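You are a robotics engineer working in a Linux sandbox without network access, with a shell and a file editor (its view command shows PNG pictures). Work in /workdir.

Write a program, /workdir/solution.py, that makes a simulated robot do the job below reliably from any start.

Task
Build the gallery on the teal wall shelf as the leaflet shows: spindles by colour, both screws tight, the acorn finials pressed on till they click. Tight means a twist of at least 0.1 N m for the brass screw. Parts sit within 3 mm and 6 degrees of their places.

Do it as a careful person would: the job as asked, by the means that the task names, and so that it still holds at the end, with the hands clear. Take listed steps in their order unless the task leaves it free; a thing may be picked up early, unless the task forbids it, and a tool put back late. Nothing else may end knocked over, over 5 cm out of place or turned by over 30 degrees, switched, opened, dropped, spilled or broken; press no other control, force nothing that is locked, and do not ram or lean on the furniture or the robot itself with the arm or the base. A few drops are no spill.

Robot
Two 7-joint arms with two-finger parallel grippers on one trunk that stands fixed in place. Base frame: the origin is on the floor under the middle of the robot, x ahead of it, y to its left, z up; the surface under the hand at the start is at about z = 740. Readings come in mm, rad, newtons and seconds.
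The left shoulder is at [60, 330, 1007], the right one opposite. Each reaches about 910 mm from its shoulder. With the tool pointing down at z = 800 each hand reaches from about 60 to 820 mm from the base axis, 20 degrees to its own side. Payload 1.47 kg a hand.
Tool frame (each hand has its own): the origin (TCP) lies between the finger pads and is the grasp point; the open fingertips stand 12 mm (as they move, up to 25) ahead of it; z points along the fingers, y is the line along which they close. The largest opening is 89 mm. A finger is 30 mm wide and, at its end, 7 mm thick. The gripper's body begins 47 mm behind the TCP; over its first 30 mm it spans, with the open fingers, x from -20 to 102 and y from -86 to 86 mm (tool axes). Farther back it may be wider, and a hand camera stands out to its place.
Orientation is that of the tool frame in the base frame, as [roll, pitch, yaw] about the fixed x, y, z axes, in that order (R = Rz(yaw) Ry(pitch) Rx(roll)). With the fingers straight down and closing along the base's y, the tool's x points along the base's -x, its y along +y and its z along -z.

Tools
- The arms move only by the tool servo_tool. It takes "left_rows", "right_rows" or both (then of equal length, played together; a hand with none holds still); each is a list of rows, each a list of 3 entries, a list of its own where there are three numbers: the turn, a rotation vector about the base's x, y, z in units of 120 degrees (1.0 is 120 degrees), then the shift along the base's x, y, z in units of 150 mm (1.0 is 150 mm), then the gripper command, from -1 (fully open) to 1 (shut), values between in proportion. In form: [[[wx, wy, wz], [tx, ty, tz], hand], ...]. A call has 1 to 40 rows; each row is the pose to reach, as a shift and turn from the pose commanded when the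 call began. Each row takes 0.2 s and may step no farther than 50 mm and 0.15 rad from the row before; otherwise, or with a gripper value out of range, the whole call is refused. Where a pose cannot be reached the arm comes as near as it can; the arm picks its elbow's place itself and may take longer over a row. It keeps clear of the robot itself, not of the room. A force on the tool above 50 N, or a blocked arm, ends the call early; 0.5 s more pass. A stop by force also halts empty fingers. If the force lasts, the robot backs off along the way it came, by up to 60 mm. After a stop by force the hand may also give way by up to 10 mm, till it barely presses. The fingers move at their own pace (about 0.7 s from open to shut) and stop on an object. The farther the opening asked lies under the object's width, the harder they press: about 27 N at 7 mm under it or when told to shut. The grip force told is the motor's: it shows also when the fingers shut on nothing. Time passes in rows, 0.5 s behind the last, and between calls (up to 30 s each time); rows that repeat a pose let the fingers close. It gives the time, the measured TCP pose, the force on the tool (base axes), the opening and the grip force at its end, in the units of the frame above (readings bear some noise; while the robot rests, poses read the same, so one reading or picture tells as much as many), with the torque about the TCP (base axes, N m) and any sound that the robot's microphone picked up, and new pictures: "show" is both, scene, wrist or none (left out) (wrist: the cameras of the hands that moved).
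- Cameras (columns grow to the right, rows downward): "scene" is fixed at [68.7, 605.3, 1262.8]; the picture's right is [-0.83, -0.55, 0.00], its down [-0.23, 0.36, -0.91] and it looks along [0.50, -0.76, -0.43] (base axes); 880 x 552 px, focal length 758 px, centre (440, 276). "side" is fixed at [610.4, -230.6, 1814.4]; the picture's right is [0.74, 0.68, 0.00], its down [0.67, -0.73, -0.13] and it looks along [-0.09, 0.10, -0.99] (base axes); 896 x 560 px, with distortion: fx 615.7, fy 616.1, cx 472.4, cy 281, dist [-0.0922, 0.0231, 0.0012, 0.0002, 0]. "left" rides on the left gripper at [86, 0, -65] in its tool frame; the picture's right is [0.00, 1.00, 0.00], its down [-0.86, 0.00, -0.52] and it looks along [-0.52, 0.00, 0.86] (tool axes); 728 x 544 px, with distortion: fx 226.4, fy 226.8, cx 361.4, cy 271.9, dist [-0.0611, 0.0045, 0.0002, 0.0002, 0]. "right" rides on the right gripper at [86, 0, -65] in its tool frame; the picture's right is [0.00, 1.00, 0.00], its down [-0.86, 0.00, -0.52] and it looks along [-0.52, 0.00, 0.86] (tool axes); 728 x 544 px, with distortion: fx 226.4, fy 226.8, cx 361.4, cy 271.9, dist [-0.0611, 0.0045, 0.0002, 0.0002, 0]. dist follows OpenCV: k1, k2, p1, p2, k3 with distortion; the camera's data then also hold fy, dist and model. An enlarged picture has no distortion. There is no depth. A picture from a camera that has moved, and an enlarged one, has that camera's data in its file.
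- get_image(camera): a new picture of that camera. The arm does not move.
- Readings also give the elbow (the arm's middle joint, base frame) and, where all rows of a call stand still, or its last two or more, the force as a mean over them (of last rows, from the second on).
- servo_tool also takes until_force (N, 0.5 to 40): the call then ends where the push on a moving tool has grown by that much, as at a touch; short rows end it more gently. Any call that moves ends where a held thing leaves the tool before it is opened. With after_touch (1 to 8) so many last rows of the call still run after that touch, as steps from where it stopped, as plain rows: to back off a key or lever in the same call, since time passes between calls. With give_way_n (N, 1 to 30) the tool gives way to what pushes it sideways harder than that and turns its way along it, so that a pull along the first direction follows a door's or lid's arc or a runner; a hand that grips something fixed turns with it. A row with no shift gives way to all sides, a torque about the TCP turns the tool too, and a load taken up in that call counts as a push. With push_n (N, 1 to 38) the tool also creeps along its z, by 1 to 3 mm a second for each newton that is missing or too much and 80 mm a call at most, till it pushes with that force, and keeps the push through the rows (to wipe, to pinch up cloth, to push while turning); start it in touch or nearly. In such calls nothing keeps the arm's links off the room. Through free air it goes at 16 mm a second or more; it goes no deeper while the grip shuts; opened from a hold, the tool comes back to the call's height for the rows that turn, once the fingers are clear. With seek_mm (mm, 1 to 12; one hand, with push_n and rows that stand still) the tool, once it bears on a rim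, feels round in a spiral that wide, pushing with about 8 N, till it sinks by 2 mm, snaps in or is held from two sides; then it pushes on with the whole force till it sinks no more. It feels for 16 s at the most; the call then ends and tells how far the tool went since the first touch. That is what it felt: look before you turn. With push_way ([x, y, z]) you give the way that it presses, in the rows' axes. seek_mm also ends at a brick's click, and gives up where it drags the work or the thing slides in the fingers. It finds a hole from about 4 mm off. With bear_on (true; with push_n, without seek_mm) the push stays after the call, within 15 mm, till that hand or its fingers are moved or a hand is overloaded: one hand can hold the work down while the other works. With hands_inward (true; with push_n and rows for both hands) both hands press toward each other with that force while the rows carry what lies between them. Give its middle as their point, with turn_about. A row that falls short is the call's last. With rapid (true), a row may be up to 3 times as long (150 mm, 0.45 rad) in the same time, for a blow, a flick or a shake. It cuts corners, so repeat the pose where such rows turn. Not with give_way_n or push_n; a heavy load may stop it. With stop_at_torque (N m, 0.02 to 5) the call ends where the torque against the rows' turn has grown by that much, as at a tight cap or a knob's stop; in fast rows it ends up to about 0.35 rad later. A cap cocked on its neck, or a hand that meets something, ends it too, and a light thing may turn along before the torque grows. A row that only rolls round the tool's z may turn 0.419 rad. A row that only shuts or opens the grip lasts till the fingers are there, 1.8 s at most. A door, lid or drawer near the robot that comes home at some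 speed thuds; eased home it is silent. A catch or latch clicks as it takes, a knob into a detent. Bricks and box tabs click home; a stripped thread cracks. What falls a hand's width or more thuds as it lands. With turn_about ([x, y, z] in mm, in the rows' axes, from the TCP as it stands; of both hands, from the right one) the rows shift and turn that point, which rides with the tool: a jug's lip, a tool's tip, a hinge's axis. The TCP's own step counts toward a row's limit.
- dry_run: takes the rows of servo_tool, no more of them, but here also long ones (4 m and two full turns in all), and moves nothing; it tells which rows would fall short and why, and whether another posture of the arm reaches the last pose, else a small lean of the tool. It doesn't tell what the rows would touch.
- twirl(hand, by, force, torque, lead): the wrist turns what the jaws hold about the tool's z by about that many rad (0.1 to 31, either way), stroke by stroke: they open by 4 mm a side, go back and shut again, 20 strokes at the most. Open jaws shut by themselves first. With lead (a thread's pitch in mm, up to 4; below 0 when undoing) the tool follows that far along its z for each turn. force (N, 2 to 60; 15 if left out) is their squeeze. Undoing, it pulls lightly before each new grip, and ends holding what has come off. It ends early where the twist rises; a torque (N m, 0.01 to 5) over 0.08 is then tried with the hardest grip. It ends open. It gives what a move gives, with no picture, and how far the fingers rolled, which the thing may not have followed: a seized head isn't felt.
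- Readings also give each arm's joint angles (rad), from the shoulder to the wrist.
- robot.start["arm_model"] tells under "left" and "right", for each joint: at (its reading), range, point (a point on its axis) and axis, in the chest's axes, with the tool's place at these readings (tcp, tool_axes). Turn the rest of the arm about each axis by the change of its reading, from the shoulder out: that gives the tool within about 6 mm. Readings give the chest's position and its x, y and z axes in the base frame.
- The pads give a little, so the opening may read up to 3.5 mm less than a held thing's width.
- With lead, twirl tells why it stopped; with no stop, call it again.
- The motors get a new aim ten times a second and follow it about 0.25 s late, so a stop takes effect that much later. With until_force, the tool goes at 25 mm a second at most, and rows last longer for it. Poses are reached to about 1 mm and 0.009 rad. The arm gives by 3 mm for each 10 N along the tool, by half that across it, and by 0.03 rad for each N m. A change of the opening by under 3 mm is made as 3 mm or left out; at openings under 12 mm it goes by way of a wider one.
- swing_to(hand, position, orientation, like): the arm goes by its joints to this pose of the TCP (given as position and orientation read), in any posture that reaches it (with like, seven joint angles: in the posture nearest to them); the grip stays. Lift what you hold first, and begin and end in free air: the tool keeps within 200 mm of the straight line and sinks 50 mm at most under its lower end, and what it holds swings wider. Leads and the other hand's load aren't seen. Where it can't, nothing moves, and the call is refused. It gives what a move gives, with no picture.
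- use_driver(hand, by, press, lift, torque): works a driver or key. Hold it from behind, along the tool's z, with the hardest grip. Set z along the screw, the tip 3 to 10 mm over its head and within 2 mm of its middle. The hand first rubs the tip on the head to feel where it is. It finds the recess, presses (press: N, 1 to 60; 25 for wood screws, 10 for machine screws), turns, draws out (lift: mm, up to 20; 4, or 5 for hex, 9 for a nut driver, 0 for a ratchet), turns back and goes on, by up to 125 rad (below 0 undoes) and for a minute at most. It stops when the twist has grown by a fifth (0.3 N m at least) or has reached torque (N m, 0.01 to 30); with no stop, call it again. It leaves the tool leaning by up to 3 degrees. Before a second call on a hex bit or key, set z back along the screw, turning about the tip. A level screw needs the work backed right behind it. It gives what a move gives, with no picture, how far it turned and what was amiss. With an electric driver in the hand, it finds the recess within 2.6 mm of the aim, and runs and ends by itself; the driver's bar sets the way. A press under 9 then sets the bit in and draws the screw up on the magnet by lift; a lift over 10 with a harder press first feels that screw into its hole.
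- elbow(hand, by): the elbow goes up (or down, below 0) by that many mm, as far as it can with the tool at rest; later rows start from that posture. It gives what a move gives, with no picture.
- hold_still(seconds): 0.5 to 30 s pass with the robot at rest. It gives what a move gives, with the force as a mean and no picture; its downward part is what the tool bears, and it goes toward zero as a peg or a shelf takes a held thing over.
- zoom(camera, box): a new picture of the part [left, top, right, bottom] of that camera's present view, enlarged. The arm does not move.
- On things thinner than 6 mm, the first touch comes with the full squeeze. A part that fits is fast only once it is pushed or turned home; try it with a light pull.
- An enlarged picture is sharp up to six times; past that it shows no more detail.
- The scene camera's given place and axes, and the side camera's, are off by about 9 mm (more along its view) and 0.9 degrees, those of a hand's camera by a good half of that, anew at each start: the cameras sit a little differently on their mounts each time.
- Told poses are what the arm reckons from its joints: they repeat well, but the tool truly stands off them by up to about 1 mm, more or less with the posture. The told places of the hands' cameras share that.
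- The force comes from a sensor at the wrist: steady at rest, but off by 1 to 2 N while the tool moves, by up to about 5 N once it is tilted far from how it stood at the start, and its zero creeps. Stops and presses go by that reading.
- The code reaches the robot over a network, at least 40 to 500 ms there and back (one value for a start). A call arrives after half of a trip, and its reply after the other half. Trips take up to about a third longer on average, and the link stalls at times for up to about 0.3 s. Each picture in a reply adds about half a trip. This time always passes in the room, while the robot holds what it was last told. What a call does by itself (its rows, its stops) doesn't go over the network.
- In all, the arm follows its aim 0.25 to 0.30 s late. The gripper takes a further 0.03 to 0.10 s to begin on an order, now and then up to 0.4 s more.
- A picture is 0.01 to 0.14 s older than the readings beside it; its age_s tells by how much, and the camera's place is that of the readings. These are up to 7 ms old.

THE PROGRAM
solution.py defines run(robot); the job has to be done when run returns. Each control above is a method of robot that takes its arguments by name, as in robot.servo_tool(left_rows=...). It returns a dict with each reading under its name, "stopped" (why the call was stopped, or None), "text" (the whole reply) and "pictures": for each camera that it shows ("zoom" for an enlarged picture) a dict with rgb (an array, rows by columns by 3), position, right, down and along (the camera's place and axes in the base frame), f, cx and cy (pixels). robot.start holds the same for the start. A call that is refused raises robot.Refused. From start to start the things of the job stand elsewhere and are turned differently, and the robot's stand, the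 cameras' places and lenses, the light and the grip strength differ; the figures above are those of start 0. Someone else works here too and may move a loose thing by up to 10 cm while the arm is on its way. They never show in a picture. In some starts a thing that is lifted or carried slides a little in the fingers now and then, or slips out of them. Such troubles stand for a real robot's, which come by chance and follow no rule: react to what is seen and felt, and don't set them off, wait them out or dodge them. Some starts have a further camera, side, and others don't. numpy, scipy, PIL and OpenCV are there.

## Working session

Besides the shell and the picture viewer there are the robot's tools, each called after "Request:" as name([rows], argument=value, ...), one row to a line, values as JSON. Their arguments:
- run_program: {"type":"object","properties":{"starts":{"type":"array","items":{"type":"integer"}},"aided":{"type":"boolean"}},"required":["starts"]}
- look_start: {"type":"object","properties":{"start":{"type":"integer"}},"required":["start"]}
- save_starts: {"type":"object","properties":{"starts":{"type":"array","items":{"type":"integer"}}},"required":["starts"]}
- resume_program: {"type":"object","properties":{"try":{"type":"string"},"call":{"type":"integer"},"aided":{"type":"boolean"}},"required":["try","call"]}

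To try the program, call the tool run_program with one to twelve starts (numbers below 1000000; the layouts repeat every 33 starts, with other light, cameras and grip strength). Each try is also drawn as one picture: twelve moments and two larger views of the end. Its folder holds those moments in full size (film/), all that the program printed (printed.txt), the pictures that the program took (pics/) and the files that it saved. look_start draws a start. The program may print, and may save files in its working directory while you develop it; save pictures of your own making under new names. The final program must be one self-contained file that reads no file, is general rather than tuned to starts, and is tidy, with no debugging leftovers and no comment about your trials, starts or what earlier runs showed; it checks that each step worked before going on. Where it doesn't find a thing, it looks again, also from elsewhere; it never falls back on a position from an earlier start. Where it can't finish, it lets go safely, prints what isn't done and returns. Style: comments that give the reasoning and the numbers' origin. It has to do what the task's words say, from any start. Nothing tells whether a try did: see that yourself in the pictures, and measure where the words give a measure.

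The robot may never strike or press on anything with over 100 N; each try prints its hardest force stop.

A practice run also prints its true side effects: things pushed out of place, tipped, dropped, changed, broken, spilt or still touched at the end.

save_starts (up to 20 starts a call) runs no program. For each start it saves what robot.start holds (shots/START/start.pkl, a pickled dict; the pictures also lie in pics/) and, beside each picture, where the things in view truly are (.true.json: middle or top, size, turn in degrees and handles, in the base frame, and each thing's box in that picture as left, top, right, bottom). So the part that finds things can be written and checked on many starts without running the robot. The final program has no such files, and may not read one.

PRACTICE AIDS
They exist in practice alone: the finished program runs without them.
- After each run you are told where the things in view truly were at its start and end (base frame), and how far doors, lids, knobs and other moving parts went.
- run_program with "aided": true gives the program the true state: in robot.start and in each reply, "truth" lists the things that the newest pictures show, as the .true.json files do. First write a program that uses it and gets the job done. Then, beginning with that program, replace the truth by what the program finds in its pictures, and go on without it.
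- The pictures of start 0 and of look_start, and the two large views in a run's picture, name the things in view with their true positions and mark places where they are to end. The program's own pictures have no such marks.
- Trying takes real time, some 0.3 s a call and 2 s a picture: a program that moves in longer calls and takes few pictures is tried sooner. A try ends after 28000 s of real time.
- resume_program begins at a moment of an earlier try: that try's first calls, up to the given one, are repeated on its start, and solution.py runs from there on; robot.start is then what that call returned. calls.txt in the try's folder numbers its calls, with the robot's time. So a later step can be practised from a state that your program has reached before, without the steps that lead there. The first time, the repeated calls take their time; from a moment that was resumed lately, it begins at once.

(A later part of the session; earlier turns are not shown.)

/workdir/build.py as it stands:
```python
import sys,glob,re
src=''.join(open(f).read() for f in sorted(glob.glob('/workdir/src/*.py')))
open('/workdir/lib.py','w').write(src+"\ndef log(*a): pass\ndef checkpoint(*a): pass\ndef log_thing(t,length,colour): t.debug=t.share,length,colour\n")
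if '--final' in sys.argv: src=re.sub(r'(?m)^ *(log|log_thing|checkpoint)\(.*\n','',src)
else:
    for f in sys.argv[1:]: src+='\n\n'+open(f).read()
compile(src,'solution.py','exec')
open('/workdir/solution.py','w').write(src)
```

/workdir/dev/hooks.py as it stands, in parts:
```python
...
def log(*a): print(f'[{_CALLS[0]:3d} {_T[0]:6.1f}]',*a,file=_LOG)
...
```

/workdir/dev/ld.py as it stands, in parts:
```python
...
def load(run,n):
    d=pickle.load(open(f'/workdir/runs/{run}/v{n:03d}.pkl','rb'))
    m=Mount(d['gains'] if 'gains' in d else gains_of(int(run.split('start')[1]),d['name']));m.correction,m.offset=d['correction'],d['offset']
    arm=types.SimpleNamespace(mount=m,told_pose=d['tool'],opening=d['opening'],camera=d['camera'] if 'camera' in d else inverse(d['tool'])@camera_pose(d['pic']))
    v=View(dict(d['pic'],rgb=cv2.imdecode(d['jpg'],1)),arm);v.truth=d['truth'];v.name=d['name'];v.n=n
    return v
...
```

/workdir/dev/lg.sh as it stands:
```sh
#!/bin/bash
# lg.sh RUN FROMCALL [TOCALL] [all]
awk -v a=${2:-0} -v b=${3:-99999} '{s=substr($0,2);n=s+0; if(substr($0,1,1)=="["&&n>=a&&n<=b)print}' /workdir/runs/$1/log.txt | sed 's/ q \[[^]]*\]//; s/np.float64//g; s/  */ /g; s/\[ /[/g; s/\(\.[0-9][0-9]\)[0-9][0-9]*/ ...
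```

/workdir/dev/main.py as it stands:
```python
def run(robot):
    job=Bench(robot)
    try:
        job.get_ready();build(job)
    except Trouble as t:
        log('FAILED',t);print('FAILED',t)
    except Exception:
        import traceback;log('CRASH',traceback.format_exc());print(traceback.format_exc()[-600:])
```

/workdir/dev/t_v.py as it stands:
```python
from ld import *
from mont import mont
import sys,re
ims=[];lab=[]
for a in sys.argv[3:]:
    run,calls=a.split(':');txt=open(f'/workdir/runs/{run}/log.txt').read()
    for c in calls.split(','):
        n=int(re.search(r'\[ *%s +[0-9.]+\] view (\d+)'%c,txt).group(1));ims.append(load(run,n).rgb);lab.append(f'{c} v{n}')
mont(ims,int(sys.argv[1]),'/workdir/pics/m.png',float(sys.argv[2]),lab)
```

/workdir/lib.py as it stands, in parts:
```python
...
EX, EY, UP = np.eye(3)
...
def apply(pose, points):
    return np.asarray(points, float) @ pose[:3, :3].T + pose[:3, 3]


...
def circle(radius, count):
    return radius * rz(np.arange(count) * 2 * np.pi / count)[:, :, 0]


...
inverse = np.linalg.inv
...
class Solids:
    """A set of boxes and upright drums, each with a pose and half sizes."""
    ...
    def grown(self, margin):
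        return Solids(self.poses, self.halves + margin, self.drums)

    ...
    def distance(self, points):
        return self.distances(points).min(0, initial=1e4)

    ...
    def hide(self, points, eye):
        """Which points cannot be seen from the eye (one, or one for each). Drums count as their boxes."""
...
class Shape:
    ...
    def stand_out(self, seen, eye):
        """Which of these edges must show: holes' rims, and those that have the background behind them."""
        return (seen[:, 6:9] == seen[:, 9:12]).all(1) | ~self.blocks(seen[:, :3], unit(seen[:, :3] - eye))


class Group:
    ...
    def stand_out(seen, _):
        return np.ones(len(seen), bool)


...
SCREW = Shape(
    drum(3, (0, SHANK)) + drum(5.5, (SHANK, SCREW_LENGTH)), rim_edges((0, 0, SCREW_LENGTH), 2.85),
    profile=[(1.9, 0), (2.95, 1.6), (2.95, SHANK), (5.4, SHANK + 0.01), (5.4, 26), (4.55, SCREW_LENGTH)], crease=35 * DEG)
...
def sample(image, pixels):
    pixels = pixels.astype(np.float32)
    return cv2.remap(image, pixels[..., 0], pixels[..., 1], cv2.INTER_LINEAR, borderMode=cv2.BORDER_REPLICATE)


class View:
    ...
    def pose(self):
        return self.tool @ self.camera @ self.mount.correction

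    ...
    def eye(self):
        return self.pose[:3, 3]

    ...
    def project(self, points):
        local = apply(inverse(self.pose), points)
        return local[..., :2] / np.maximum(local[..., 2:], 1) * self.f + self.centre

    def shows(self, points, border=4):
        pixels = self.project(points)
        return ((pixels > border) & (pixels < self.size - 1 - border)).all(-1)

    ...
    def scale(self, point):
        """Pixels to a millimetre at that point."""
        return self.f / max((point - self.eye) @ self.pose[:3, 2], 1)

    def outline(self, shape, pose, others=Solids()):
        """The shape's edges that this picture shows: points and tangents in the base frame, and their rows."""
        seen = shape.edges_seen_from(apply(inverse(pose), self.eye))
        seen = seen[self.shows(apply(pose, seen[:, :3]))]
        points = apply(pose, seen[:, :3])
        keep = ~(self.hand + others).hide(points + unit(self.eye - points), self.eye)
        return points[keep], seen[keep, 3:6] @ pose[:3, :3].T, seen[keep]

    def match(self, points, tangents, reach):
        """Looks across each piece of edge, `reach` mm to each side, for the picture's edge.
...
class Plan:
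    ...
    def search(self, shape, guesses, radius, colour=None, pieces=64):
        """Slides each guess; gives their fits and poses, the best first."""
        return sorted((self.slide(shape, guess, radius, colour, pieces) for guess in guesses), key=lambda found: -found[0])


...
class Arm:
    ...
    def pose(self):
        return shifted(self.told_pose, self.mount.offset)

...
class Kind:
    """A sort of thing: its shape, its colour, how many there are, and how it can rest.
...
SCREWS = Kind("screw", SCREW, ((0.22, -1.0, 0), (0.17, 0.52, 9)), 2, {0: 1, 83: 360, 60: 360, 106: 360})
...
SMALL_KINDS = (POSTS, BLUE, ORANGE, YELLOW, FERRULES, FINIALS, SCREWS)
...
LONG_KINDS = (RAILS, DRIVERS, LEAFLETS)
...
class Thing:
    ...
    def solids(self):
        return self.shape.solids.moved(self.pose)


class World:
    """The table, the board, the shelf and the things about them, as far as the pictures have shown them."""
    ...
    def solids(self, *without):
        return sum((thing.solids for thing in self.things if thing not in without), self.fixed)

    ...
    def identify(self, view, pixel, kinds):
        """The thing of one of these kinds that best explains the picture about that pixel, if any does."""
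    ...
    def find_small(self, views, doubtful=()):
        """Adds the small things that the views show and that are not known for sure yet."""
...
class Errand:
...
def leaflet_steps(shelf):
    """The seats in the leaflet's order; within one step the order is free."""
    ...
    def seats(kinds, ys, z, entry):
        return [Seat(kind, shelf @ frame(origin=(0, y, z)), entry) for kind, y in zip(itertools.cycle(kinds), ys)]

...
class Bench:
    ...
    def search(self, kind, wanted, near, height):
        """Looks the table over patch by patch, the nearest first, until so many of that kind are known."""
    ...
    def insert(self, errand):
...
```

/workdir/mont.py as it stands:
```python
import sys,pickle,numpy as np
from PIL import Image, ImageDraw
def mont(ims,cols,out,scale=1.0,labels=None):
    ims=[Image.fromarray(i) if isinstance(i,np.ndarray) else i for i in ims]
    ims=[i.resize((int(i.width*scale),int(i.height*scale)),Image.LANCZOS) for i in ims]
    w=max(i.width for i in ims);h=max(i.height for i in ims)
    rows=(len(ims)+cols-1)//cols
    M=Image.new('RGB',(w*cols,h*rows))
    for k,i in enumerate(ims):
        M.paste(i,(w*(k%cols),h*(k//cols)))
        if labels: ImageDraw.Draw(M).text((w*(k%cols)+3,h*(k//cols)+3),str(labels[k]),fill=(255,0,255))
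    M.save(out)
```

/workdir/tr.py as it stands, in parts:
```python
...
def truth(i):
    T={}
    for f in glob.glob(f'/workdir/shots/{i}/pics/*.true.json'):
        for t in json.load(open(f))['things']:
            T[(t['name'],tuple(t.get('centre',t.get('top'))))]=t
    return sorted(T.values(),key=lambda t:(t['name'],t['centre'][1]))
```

```bash
cd /workdir; W=150 dev/lg.sh 023_start10 1060 1215 | grep -E "inspect|approach|peck|search" | cut -c1-130; cd dev; python3 t_v.py 3 0.5 023_start6:292 023_start11:455 023_start10:689 023_start7:482 023_start11:636 023_start9:431
```

```text
1073 inspect screwdriver [774.53 -364.42 763.43] [-0. -1. 0.05] [0.81 468.08 1. ] moved [1.68 -1.45 0.27]
1077 approach [774.71 -364.72 762.52] [-0.01 -1. 0.05] 0.92 1.07
1089 peck 0 [0.4 -0.1 0. ] [-0.1 0.3 0.2]
1096 inspect screwdriver [775.61 -365. 762.61] [-0.01 -1. 0.06] [0.82 466.07 1. ] moved [-0.15 -0.14 0.02]
1100 approach [775.73 -365.06 762.11] [-0.01 -1. 0.06] 0.95 0.93
1112 peck 0 [0.1 -0.1 0. ] [-0.3 0.4 0.3]
1119 inspect screwdriver [775.9 -365.1 762.03] [-0.01 -1. 0.06] [0.84 465.43 1. ] moved [0.06 0.08 -0.04]
1123 approach [775.91 -365.12 761.62] [-0.01 -1. 0.06] 0.96 0.81
1135 peck 0 [0.4 0. 0.7] [-0.8 0.4 0.5]
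1142 inspect screwdriver [776.54 -364.87 762.3 ] [-0.01 -1. 0.06] [0.83 466.31 1. ] moved [0.11 0.24 -0.06]
1146 approach [776.7 -365.07 762.09] [-0.02 -1. 0.06] 0.95 0.79
1158 peck 0 [0.3 -0.5 0. ] [-0.3 0.7 0.4]
1165 inspect screwdriver [777.01 -365.3 762. ] [-0.02 -1. 0.06] [0.84 465.67 1. ] moved [0.2 0.3 0.05]
1169 approach [777.08 -365.36 762.04] [-0.02 -1. 0.06] 0.95 0.36
1181 peck 0 [0.2 0.1 -0.3] [-0.7 0.4 -0.1]
1188 inspect screwdriver [776.9 -365.02 761.72] [-0.01 -1. 0.06] [0.84 465.6 1. ] moved [-0. 0.22 0.01]
1192 approach [777. -365.1 761.91] [-0.02 -1. 0.06] 0.94 0.82
1203 search screwdriver [772. -418. 750.86] 1
1208 inspect screwdriver [785.36 -368.8 763.15] [-0.04 -1. 0.06] [0.85 468.78 1. ] moved [0.04 -0.43 -0.19]
1212 approach [785.45 -369.05 762.44] [-0.04 -1. 0.06] 0.85 0.80
```

View /workdir/pics/m.png

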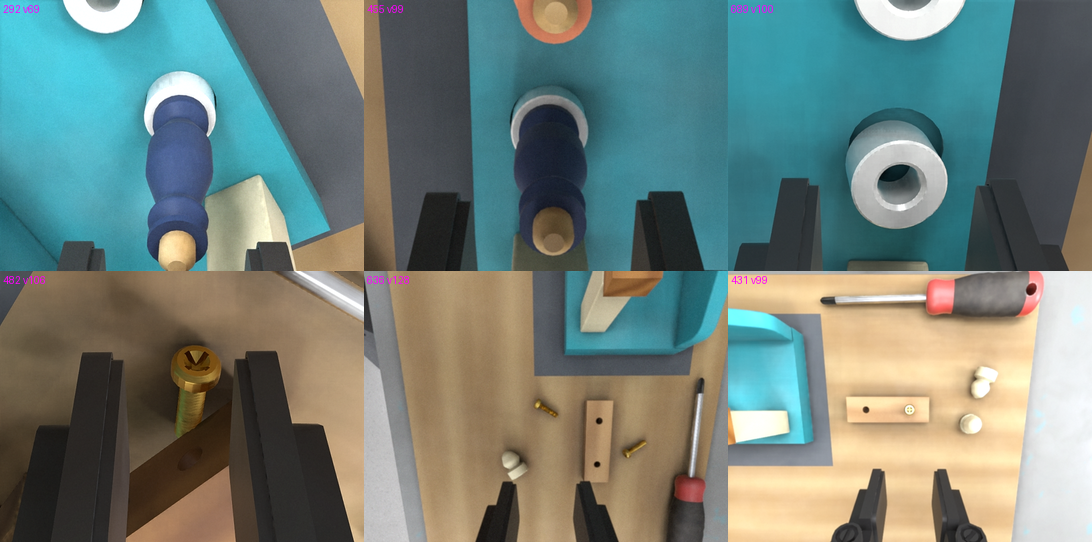

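```bash
cd /workdir/dev; python3 ../build.py dev/hooks.py dev/main.py 2>/dev/null; cat > t_obs.py <<'EOF'
"""Detector on all wide views of a batch against truth."""
from ld import *
import sys,re,time,os
from multiprocessing import Pool
KINDS={k.name:k for k in SMALL_KINDS+LONG_KINDS}
NAME={'china ferrule':'ferrule','square post':'post','brass screw':'screw','acorn finial':'finial','oak gallery rail':'rail'}
def world_at(run,call):
    cps=sorted(glob.glob(f'/workdir/runs/{run}/cp*.pkl'));f=[c for c in cps if int(c[-8:-4])<=call] or cps[:1]
    d=pickle.load(open(f[-1],'rb'));w=World(d['shelf']);w.board=d['board'];steps=leaflet_steps(w.shelf);seats=[s for st in steps for s in st]
    for n,p,m,sa,si in d['things']:
        t=Thing(KINDS[n],p);t.merit,t.set_aside=m,sa;w.things.append(t)
        if si is not None: t.seat=seats[si];t.seat.thing=t
    w.steps=steps;w.cp=d
    return w
def wide_views(run):
    txt=open(f'/workdir/runs/{run}/log.txt').read();first=int(re.search(r'CHECKPOINT (\d+)',txt)[1])
    out=[]
    for m in re.finditer(r'\[ *(\d+) +[0-9.]+\] view (\d+) \w+ f (\d+)\n((?:.*\n){0,2})',txt):
        if int(m[1])>first and int(m[3])<480 and not re.search('settled|approach|seat|head',m[4]): out.append((int(m[1]),int(m[2])))
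    return out
def one(a):
    run,call,n=a;w=world_at(run,call);v=load(run,n)
    if v.eye[2]<930 or v.pose[2,2]>-0.8: return []
    w.things=[t for t in w.things if t.seat or t.kind in LONG_KINDS];k=len(w.things)
    lib.SURE=0.5;w.find_small([v]);found=w.things[k:];res=[];used=set()
    built=sum((t.solids.grown(6) for t in w.things[:k] if t.seat),Solids())
    for t in v.truth:
        name=NAME.get(t['name'],t['name']);c=np.array(t['centre'],float)
        if name=='rail' or built.distance(c[None])[0]<0: continue
        m=[f for f in found if np.linalg.norm(f.middle-c)<14];used|={id(f) for f in m}
        if not v.shows(c+circle(18,6),5).all() or (v.hand+w.solids(*found).grown(-1)).hide(c+circle(6,6)+6*UP,v.eye).any(): continue
        res.append((run,call,n,name,c,m[0].kind.name if m else None,m[0].merit if m else 0,m[0].debug if m else None,np.linalg.norm(m[0].middle-c) if m else 0))
    res+=[(run,call,n,None,f.middle,f.kind.name,f.merit,f.debug,0) for f in found if id(f) not in used]
    return res
if __name__=='__main__':
    jobs=[(r,c,n) for p in sys.argv[2:] for r in sorted(os.path.basename(x) for x in glob.glob(f'/workdir/runs/{p}')) for c,n in wide_views(r)[::int(sys.argv[1])]]
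    t0=time.time();R=sum(Pool(2).map(one,jobs,1),[]);pickle.dump(R,open('/tmp/obs.pkl','wb'));print(len(jobs),'views %.0fs'%(time.time()-t0))
    for k in SMALL_KINDS:
        r=[x for x in R if x[3]==k.name];ok=[x for x in r if x[5]==k.name];m=np.array([x[6] for x in ok])
        fp=[x for x in R if x[5]==k.name and x[3]!=k.name]
        print(f'{k.name:15s} n {len(r):3d} missed {len(r)-len(ok):3d} <2: {(m<2).sum():3d} med {np.median(m):.1f} off>4: {sum(x[8]>4 for x in ok)} | false {len(fp)} >2: {sum(x[6]>2 for x in fp)}')
EOF
cd ..; python3 build.py dev/hooks.py dev/main.py; cd dev; timeout 570 python3 t_obs.py 2 '023_*'
```

```text
166 views 232s
post            n  19 missed   1 <2:   2 med 4.3 off>4: 1 | false 5 >2: 0
blue spindle    n  60 missed   9 <2:   7 med 5.8 off>4: 0 | false 1 >2: 0
orange spindle  n  52 missed   1 <2:   0 med 5.3 off>4: 0 | false 0 >2: 0
yellow spindle  n  25 missed   1 <2:   2 med 3.7 off>4: 0 | false 0 >2: 0
ferrule         n  70 missed   4 <2:   1 med 5.9 off>4: 0 | false 123 >2: 1
finial          n  49 missed   0 <2:   1 med 3.8 off>4: 0 | false 58 >2: 51
screw           n  56 missed  16 <2:  25 med 1.7 off>4: 0 | false 10 >2: 0
```

```bash
cd /workdir/dev; cat > t_col.py <<'EOF'
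from t_obs import *
def col(a):
    run,call,n=a;w=world_at(run,call);v=load(run,n)
    if v.eye[2]<930 or v.pose[2,2]>-0.8: return []
    w.things=[t for t in w.things if t.seat or t.kind in LONG_KINDS];res=[]
    built=sum((t.solids.grown(6) for t in w.things if t.seat),Solids())
    for t in v.truth:
        name=NAME.get(t['name'],t['name']);c=np.array(t['centre'],float)
        if name=='rail' or built.distance(c[None])[0]<0: continue
        if not v.shows(c+circle(18,6),5).all() or (v.hand+w.solids().grown(-1)).hide(c+circle(6,6)+6*UP,v.eye).any(): continue
        k=KINDS[name];k2=Kind(k.name,k.shape,None,1,{});k2.rests=k.rests
        th=w.identify(v,v.project(c),[k2])
        if th is None or th.share<0.8 or np.linalg.norm(th.middle-c)>5: res.append((run,call,n,name,None,None));continue
        res.append((run,call,n,name,th.pose,th.share))
    return res
if __name__=='__main__':
    jobs=[(r,c,n) for r in sorted(os.path.basename(x) for x in glob.glob(f'/workdir/runs/023_*')) for c,n in wide_views(r)]
    R=sum(Pool(2).map(col,jobs,1),[]);pickle.dump(R,open('/workdir/runs/col.pkl','wb'))
    for k in SMALL_KINDS: r=[x for x in R if x[3]==k.name];print(k.name,len(r),'no fit',sum(x[4] is None for x in r))
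EOF
timeout 570 python3 t_col.py
```

```text
post 32 no fit 0
blue spindle 111 no fit 0
orange spindle 86 no fit 1
yellow spindle 45 no fit 3
ferrule 127 no fit 1
finial 96 no fit 3
screw 109 no fit 66
```

```bash
cd /workdir/dev; cat > /tmp/a.py <<'EOF'
import sys;sys.path.insert(0,'/workdir/dev')
from t_obs import *
from mont import mont
R=pickle.load(open('/tmp/obs.pkl','rb'))
print([tuple(np.round(x[7],2).tolist()) for x in R if x[3]=='screw' and x[5]=='screw'][::3])
ims=[];lab=[]
for x in [x for x in R if x[3] and (x[5]!=x[3] or x[6]<1.2)][:48]:
    v=load(x[0],x[2]);p=v.project(x[4]).astype(int);r=int(24*v.scale(x[4]))
    im=cv2.copyMakeBorder(v.rgb,200,200,200,200,0)[200+p[1]-r:200+p[1]+r,200+p[0]-r:200+p[0]+r]
    ims.append(cv2.resize(im,(130,130),interpolation=cv2.INTER_CUBIC));lab.append(f'{x[0][9:]}:{x[2]} {x[3][:2]} {x[6]:.1f}')
mont(ims,10,'/workdir/pics/m.png',1,lab)
EOF
python3 /tmp/a.py
```

```text
[(0.97, 118.79, 0.6), (0.76, 102.07, 0.31), (0.77, 112.0, 0.54), (0.66, 94.05, 0.3), (0.96, 100.17, 0.42), (0.83, 81.29, 0.61), (0.93, 109.98, 0.6), (0.66, 90.3, 0.5), (0.64, 90.64, 0.43), (0.7, 116.68, 0.09), (0.68, 94.84, 0.44), (0.85, 94.26, 0.38), (0.74, 118.01, 0.58), (0.71, 92.79, 0.29)]
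```

View /workdir/pics/m.png

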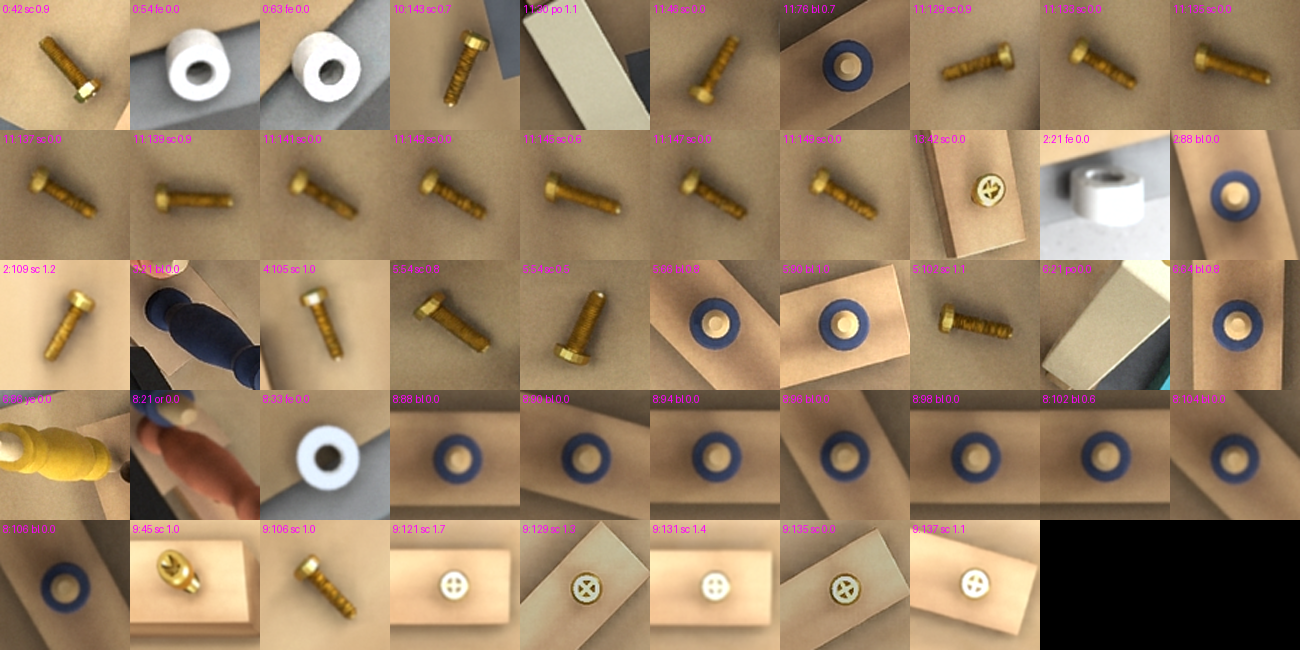

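```bash
cd /workdir/dev; cat > /tmp/a.py <<'EOF'
import sys;sys.path.insert(0,'/workdir/dev')
from t_obs import *
from mont import mont
R=pickle.load(open('/tmp/obs.pkl','rb'))
ims=[];lab=[]
for x in [x for x in R if x[3]=='screw' and x[4][2]<756 and (x[5]!=x[3] or x[6]<1.2)][::2][:10]:
    v=load(x[0],x[2]);w=world_at(x[0],x[1]);w.things=[]
    t=w.identify(v,v.project(x[4]),[SCREWS])
    p=v.project(x[4]).astype(int);r=int(20*v.scale(x[4]));k=250/(2*r)
    im=cv2.resize(v.rgb[p[1]-r:p[1]+r,p[0]-r:p[0]+r],(250,250),interpolation=cv2.INTER_CUBIC)
    if t is None: print('none');continue
    P,T,S=v.outline(SCREW,t.pose);_,off,con,_=v.match(P,T,1.0);so=SCREW.stand_out(S,apply(inverse(t.pose),v.eye))
    for q,o,c,s in zip(v.project(P),off,con,so): cv2.circle(im,tuple(((q-p+r+.5)*k).astype(int).tolist()),1,(0,255,0) if abs(o)<1.2 and c>4 else (255,0,0) if s else (0,0,255),-1)
    ins=sample(v.tone,v.project(t.core)[None])[0];out=sample(v.tone,v.project(t.middle+circle(17,24))[None])[0]
    print(x[0][9:],x[2],np.array(t.debug),t.middle-x[4],np.median(ins,0),np.median(out,0),'%.1f'%v.scale(x[4]))
    ims.append(im)
mont(ims,5,'/workdir/pics/m.png',1,None)
EOF
python3 /tmp/a.py
```

```text
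0 42 [ 0.74 95.54  0.2 ] [-0.38 -0.4   0.56] [ 0.34 -1.18  0.03] [ 0.16 -0.29  0.4 ] 1.8
11 46 [ 0.58 93.36  0.21] [ 0.1  -0.03  0.3 ] [ 0.36 -1.12  0.14] [ 0.18 -0.29  0.4 ] 1.9
11 133 [ 0.49 88.61  0.24] [-0.67 -0.84  0.3 ] [ 0.34 -1.05  0.08] [ 0.17 -0.3   0.17] 1.9
11 137 [ 0.59 86.39  0.24] [0.13 0.16 0.3 ] [ 0.35 -1.13  0.09] [ 0.17 -0.29  0.19] 1.9
11 141 [ 0.54 91.05  0.37] [-0.   -0.14  0.3 ] [ 0.32 -0.87  0.01] [ 0.17 -0.29  0.17] 1.4
11 145 [  0.65 107.03   0.17] [-0.45  0.12  0.3 ] [ 0.36 -1.2   0.06] [ 0.18 -0.3   0.25] 2.0
11 149 [ 0.55 88.59  0.31] [0.2  0.09 0.3 ] [ 0.33 -1.05  0.04] [ 0.17 -0.29  0.2 ] 1.9
4 105 [ 0.65 91.42  0.47] [0.25 0.31 1.03] [ 0.31 -0.96  0.1 ] [ 0.15 -0.27  0.39] 1.9
5 54 [  0.7  116.68   0.09] [-0.09 -0.49  0.95] [ 0.36 -1.27  0.12] [ 0.16 -0.3   0.13] 2.0
9 106 [ 0.71 92.79  0.29] [-1.29  0.09  1.76] [ 0.33 -1.02  0.  ] [ 0.16 -0.26  0.06] 1.9
```

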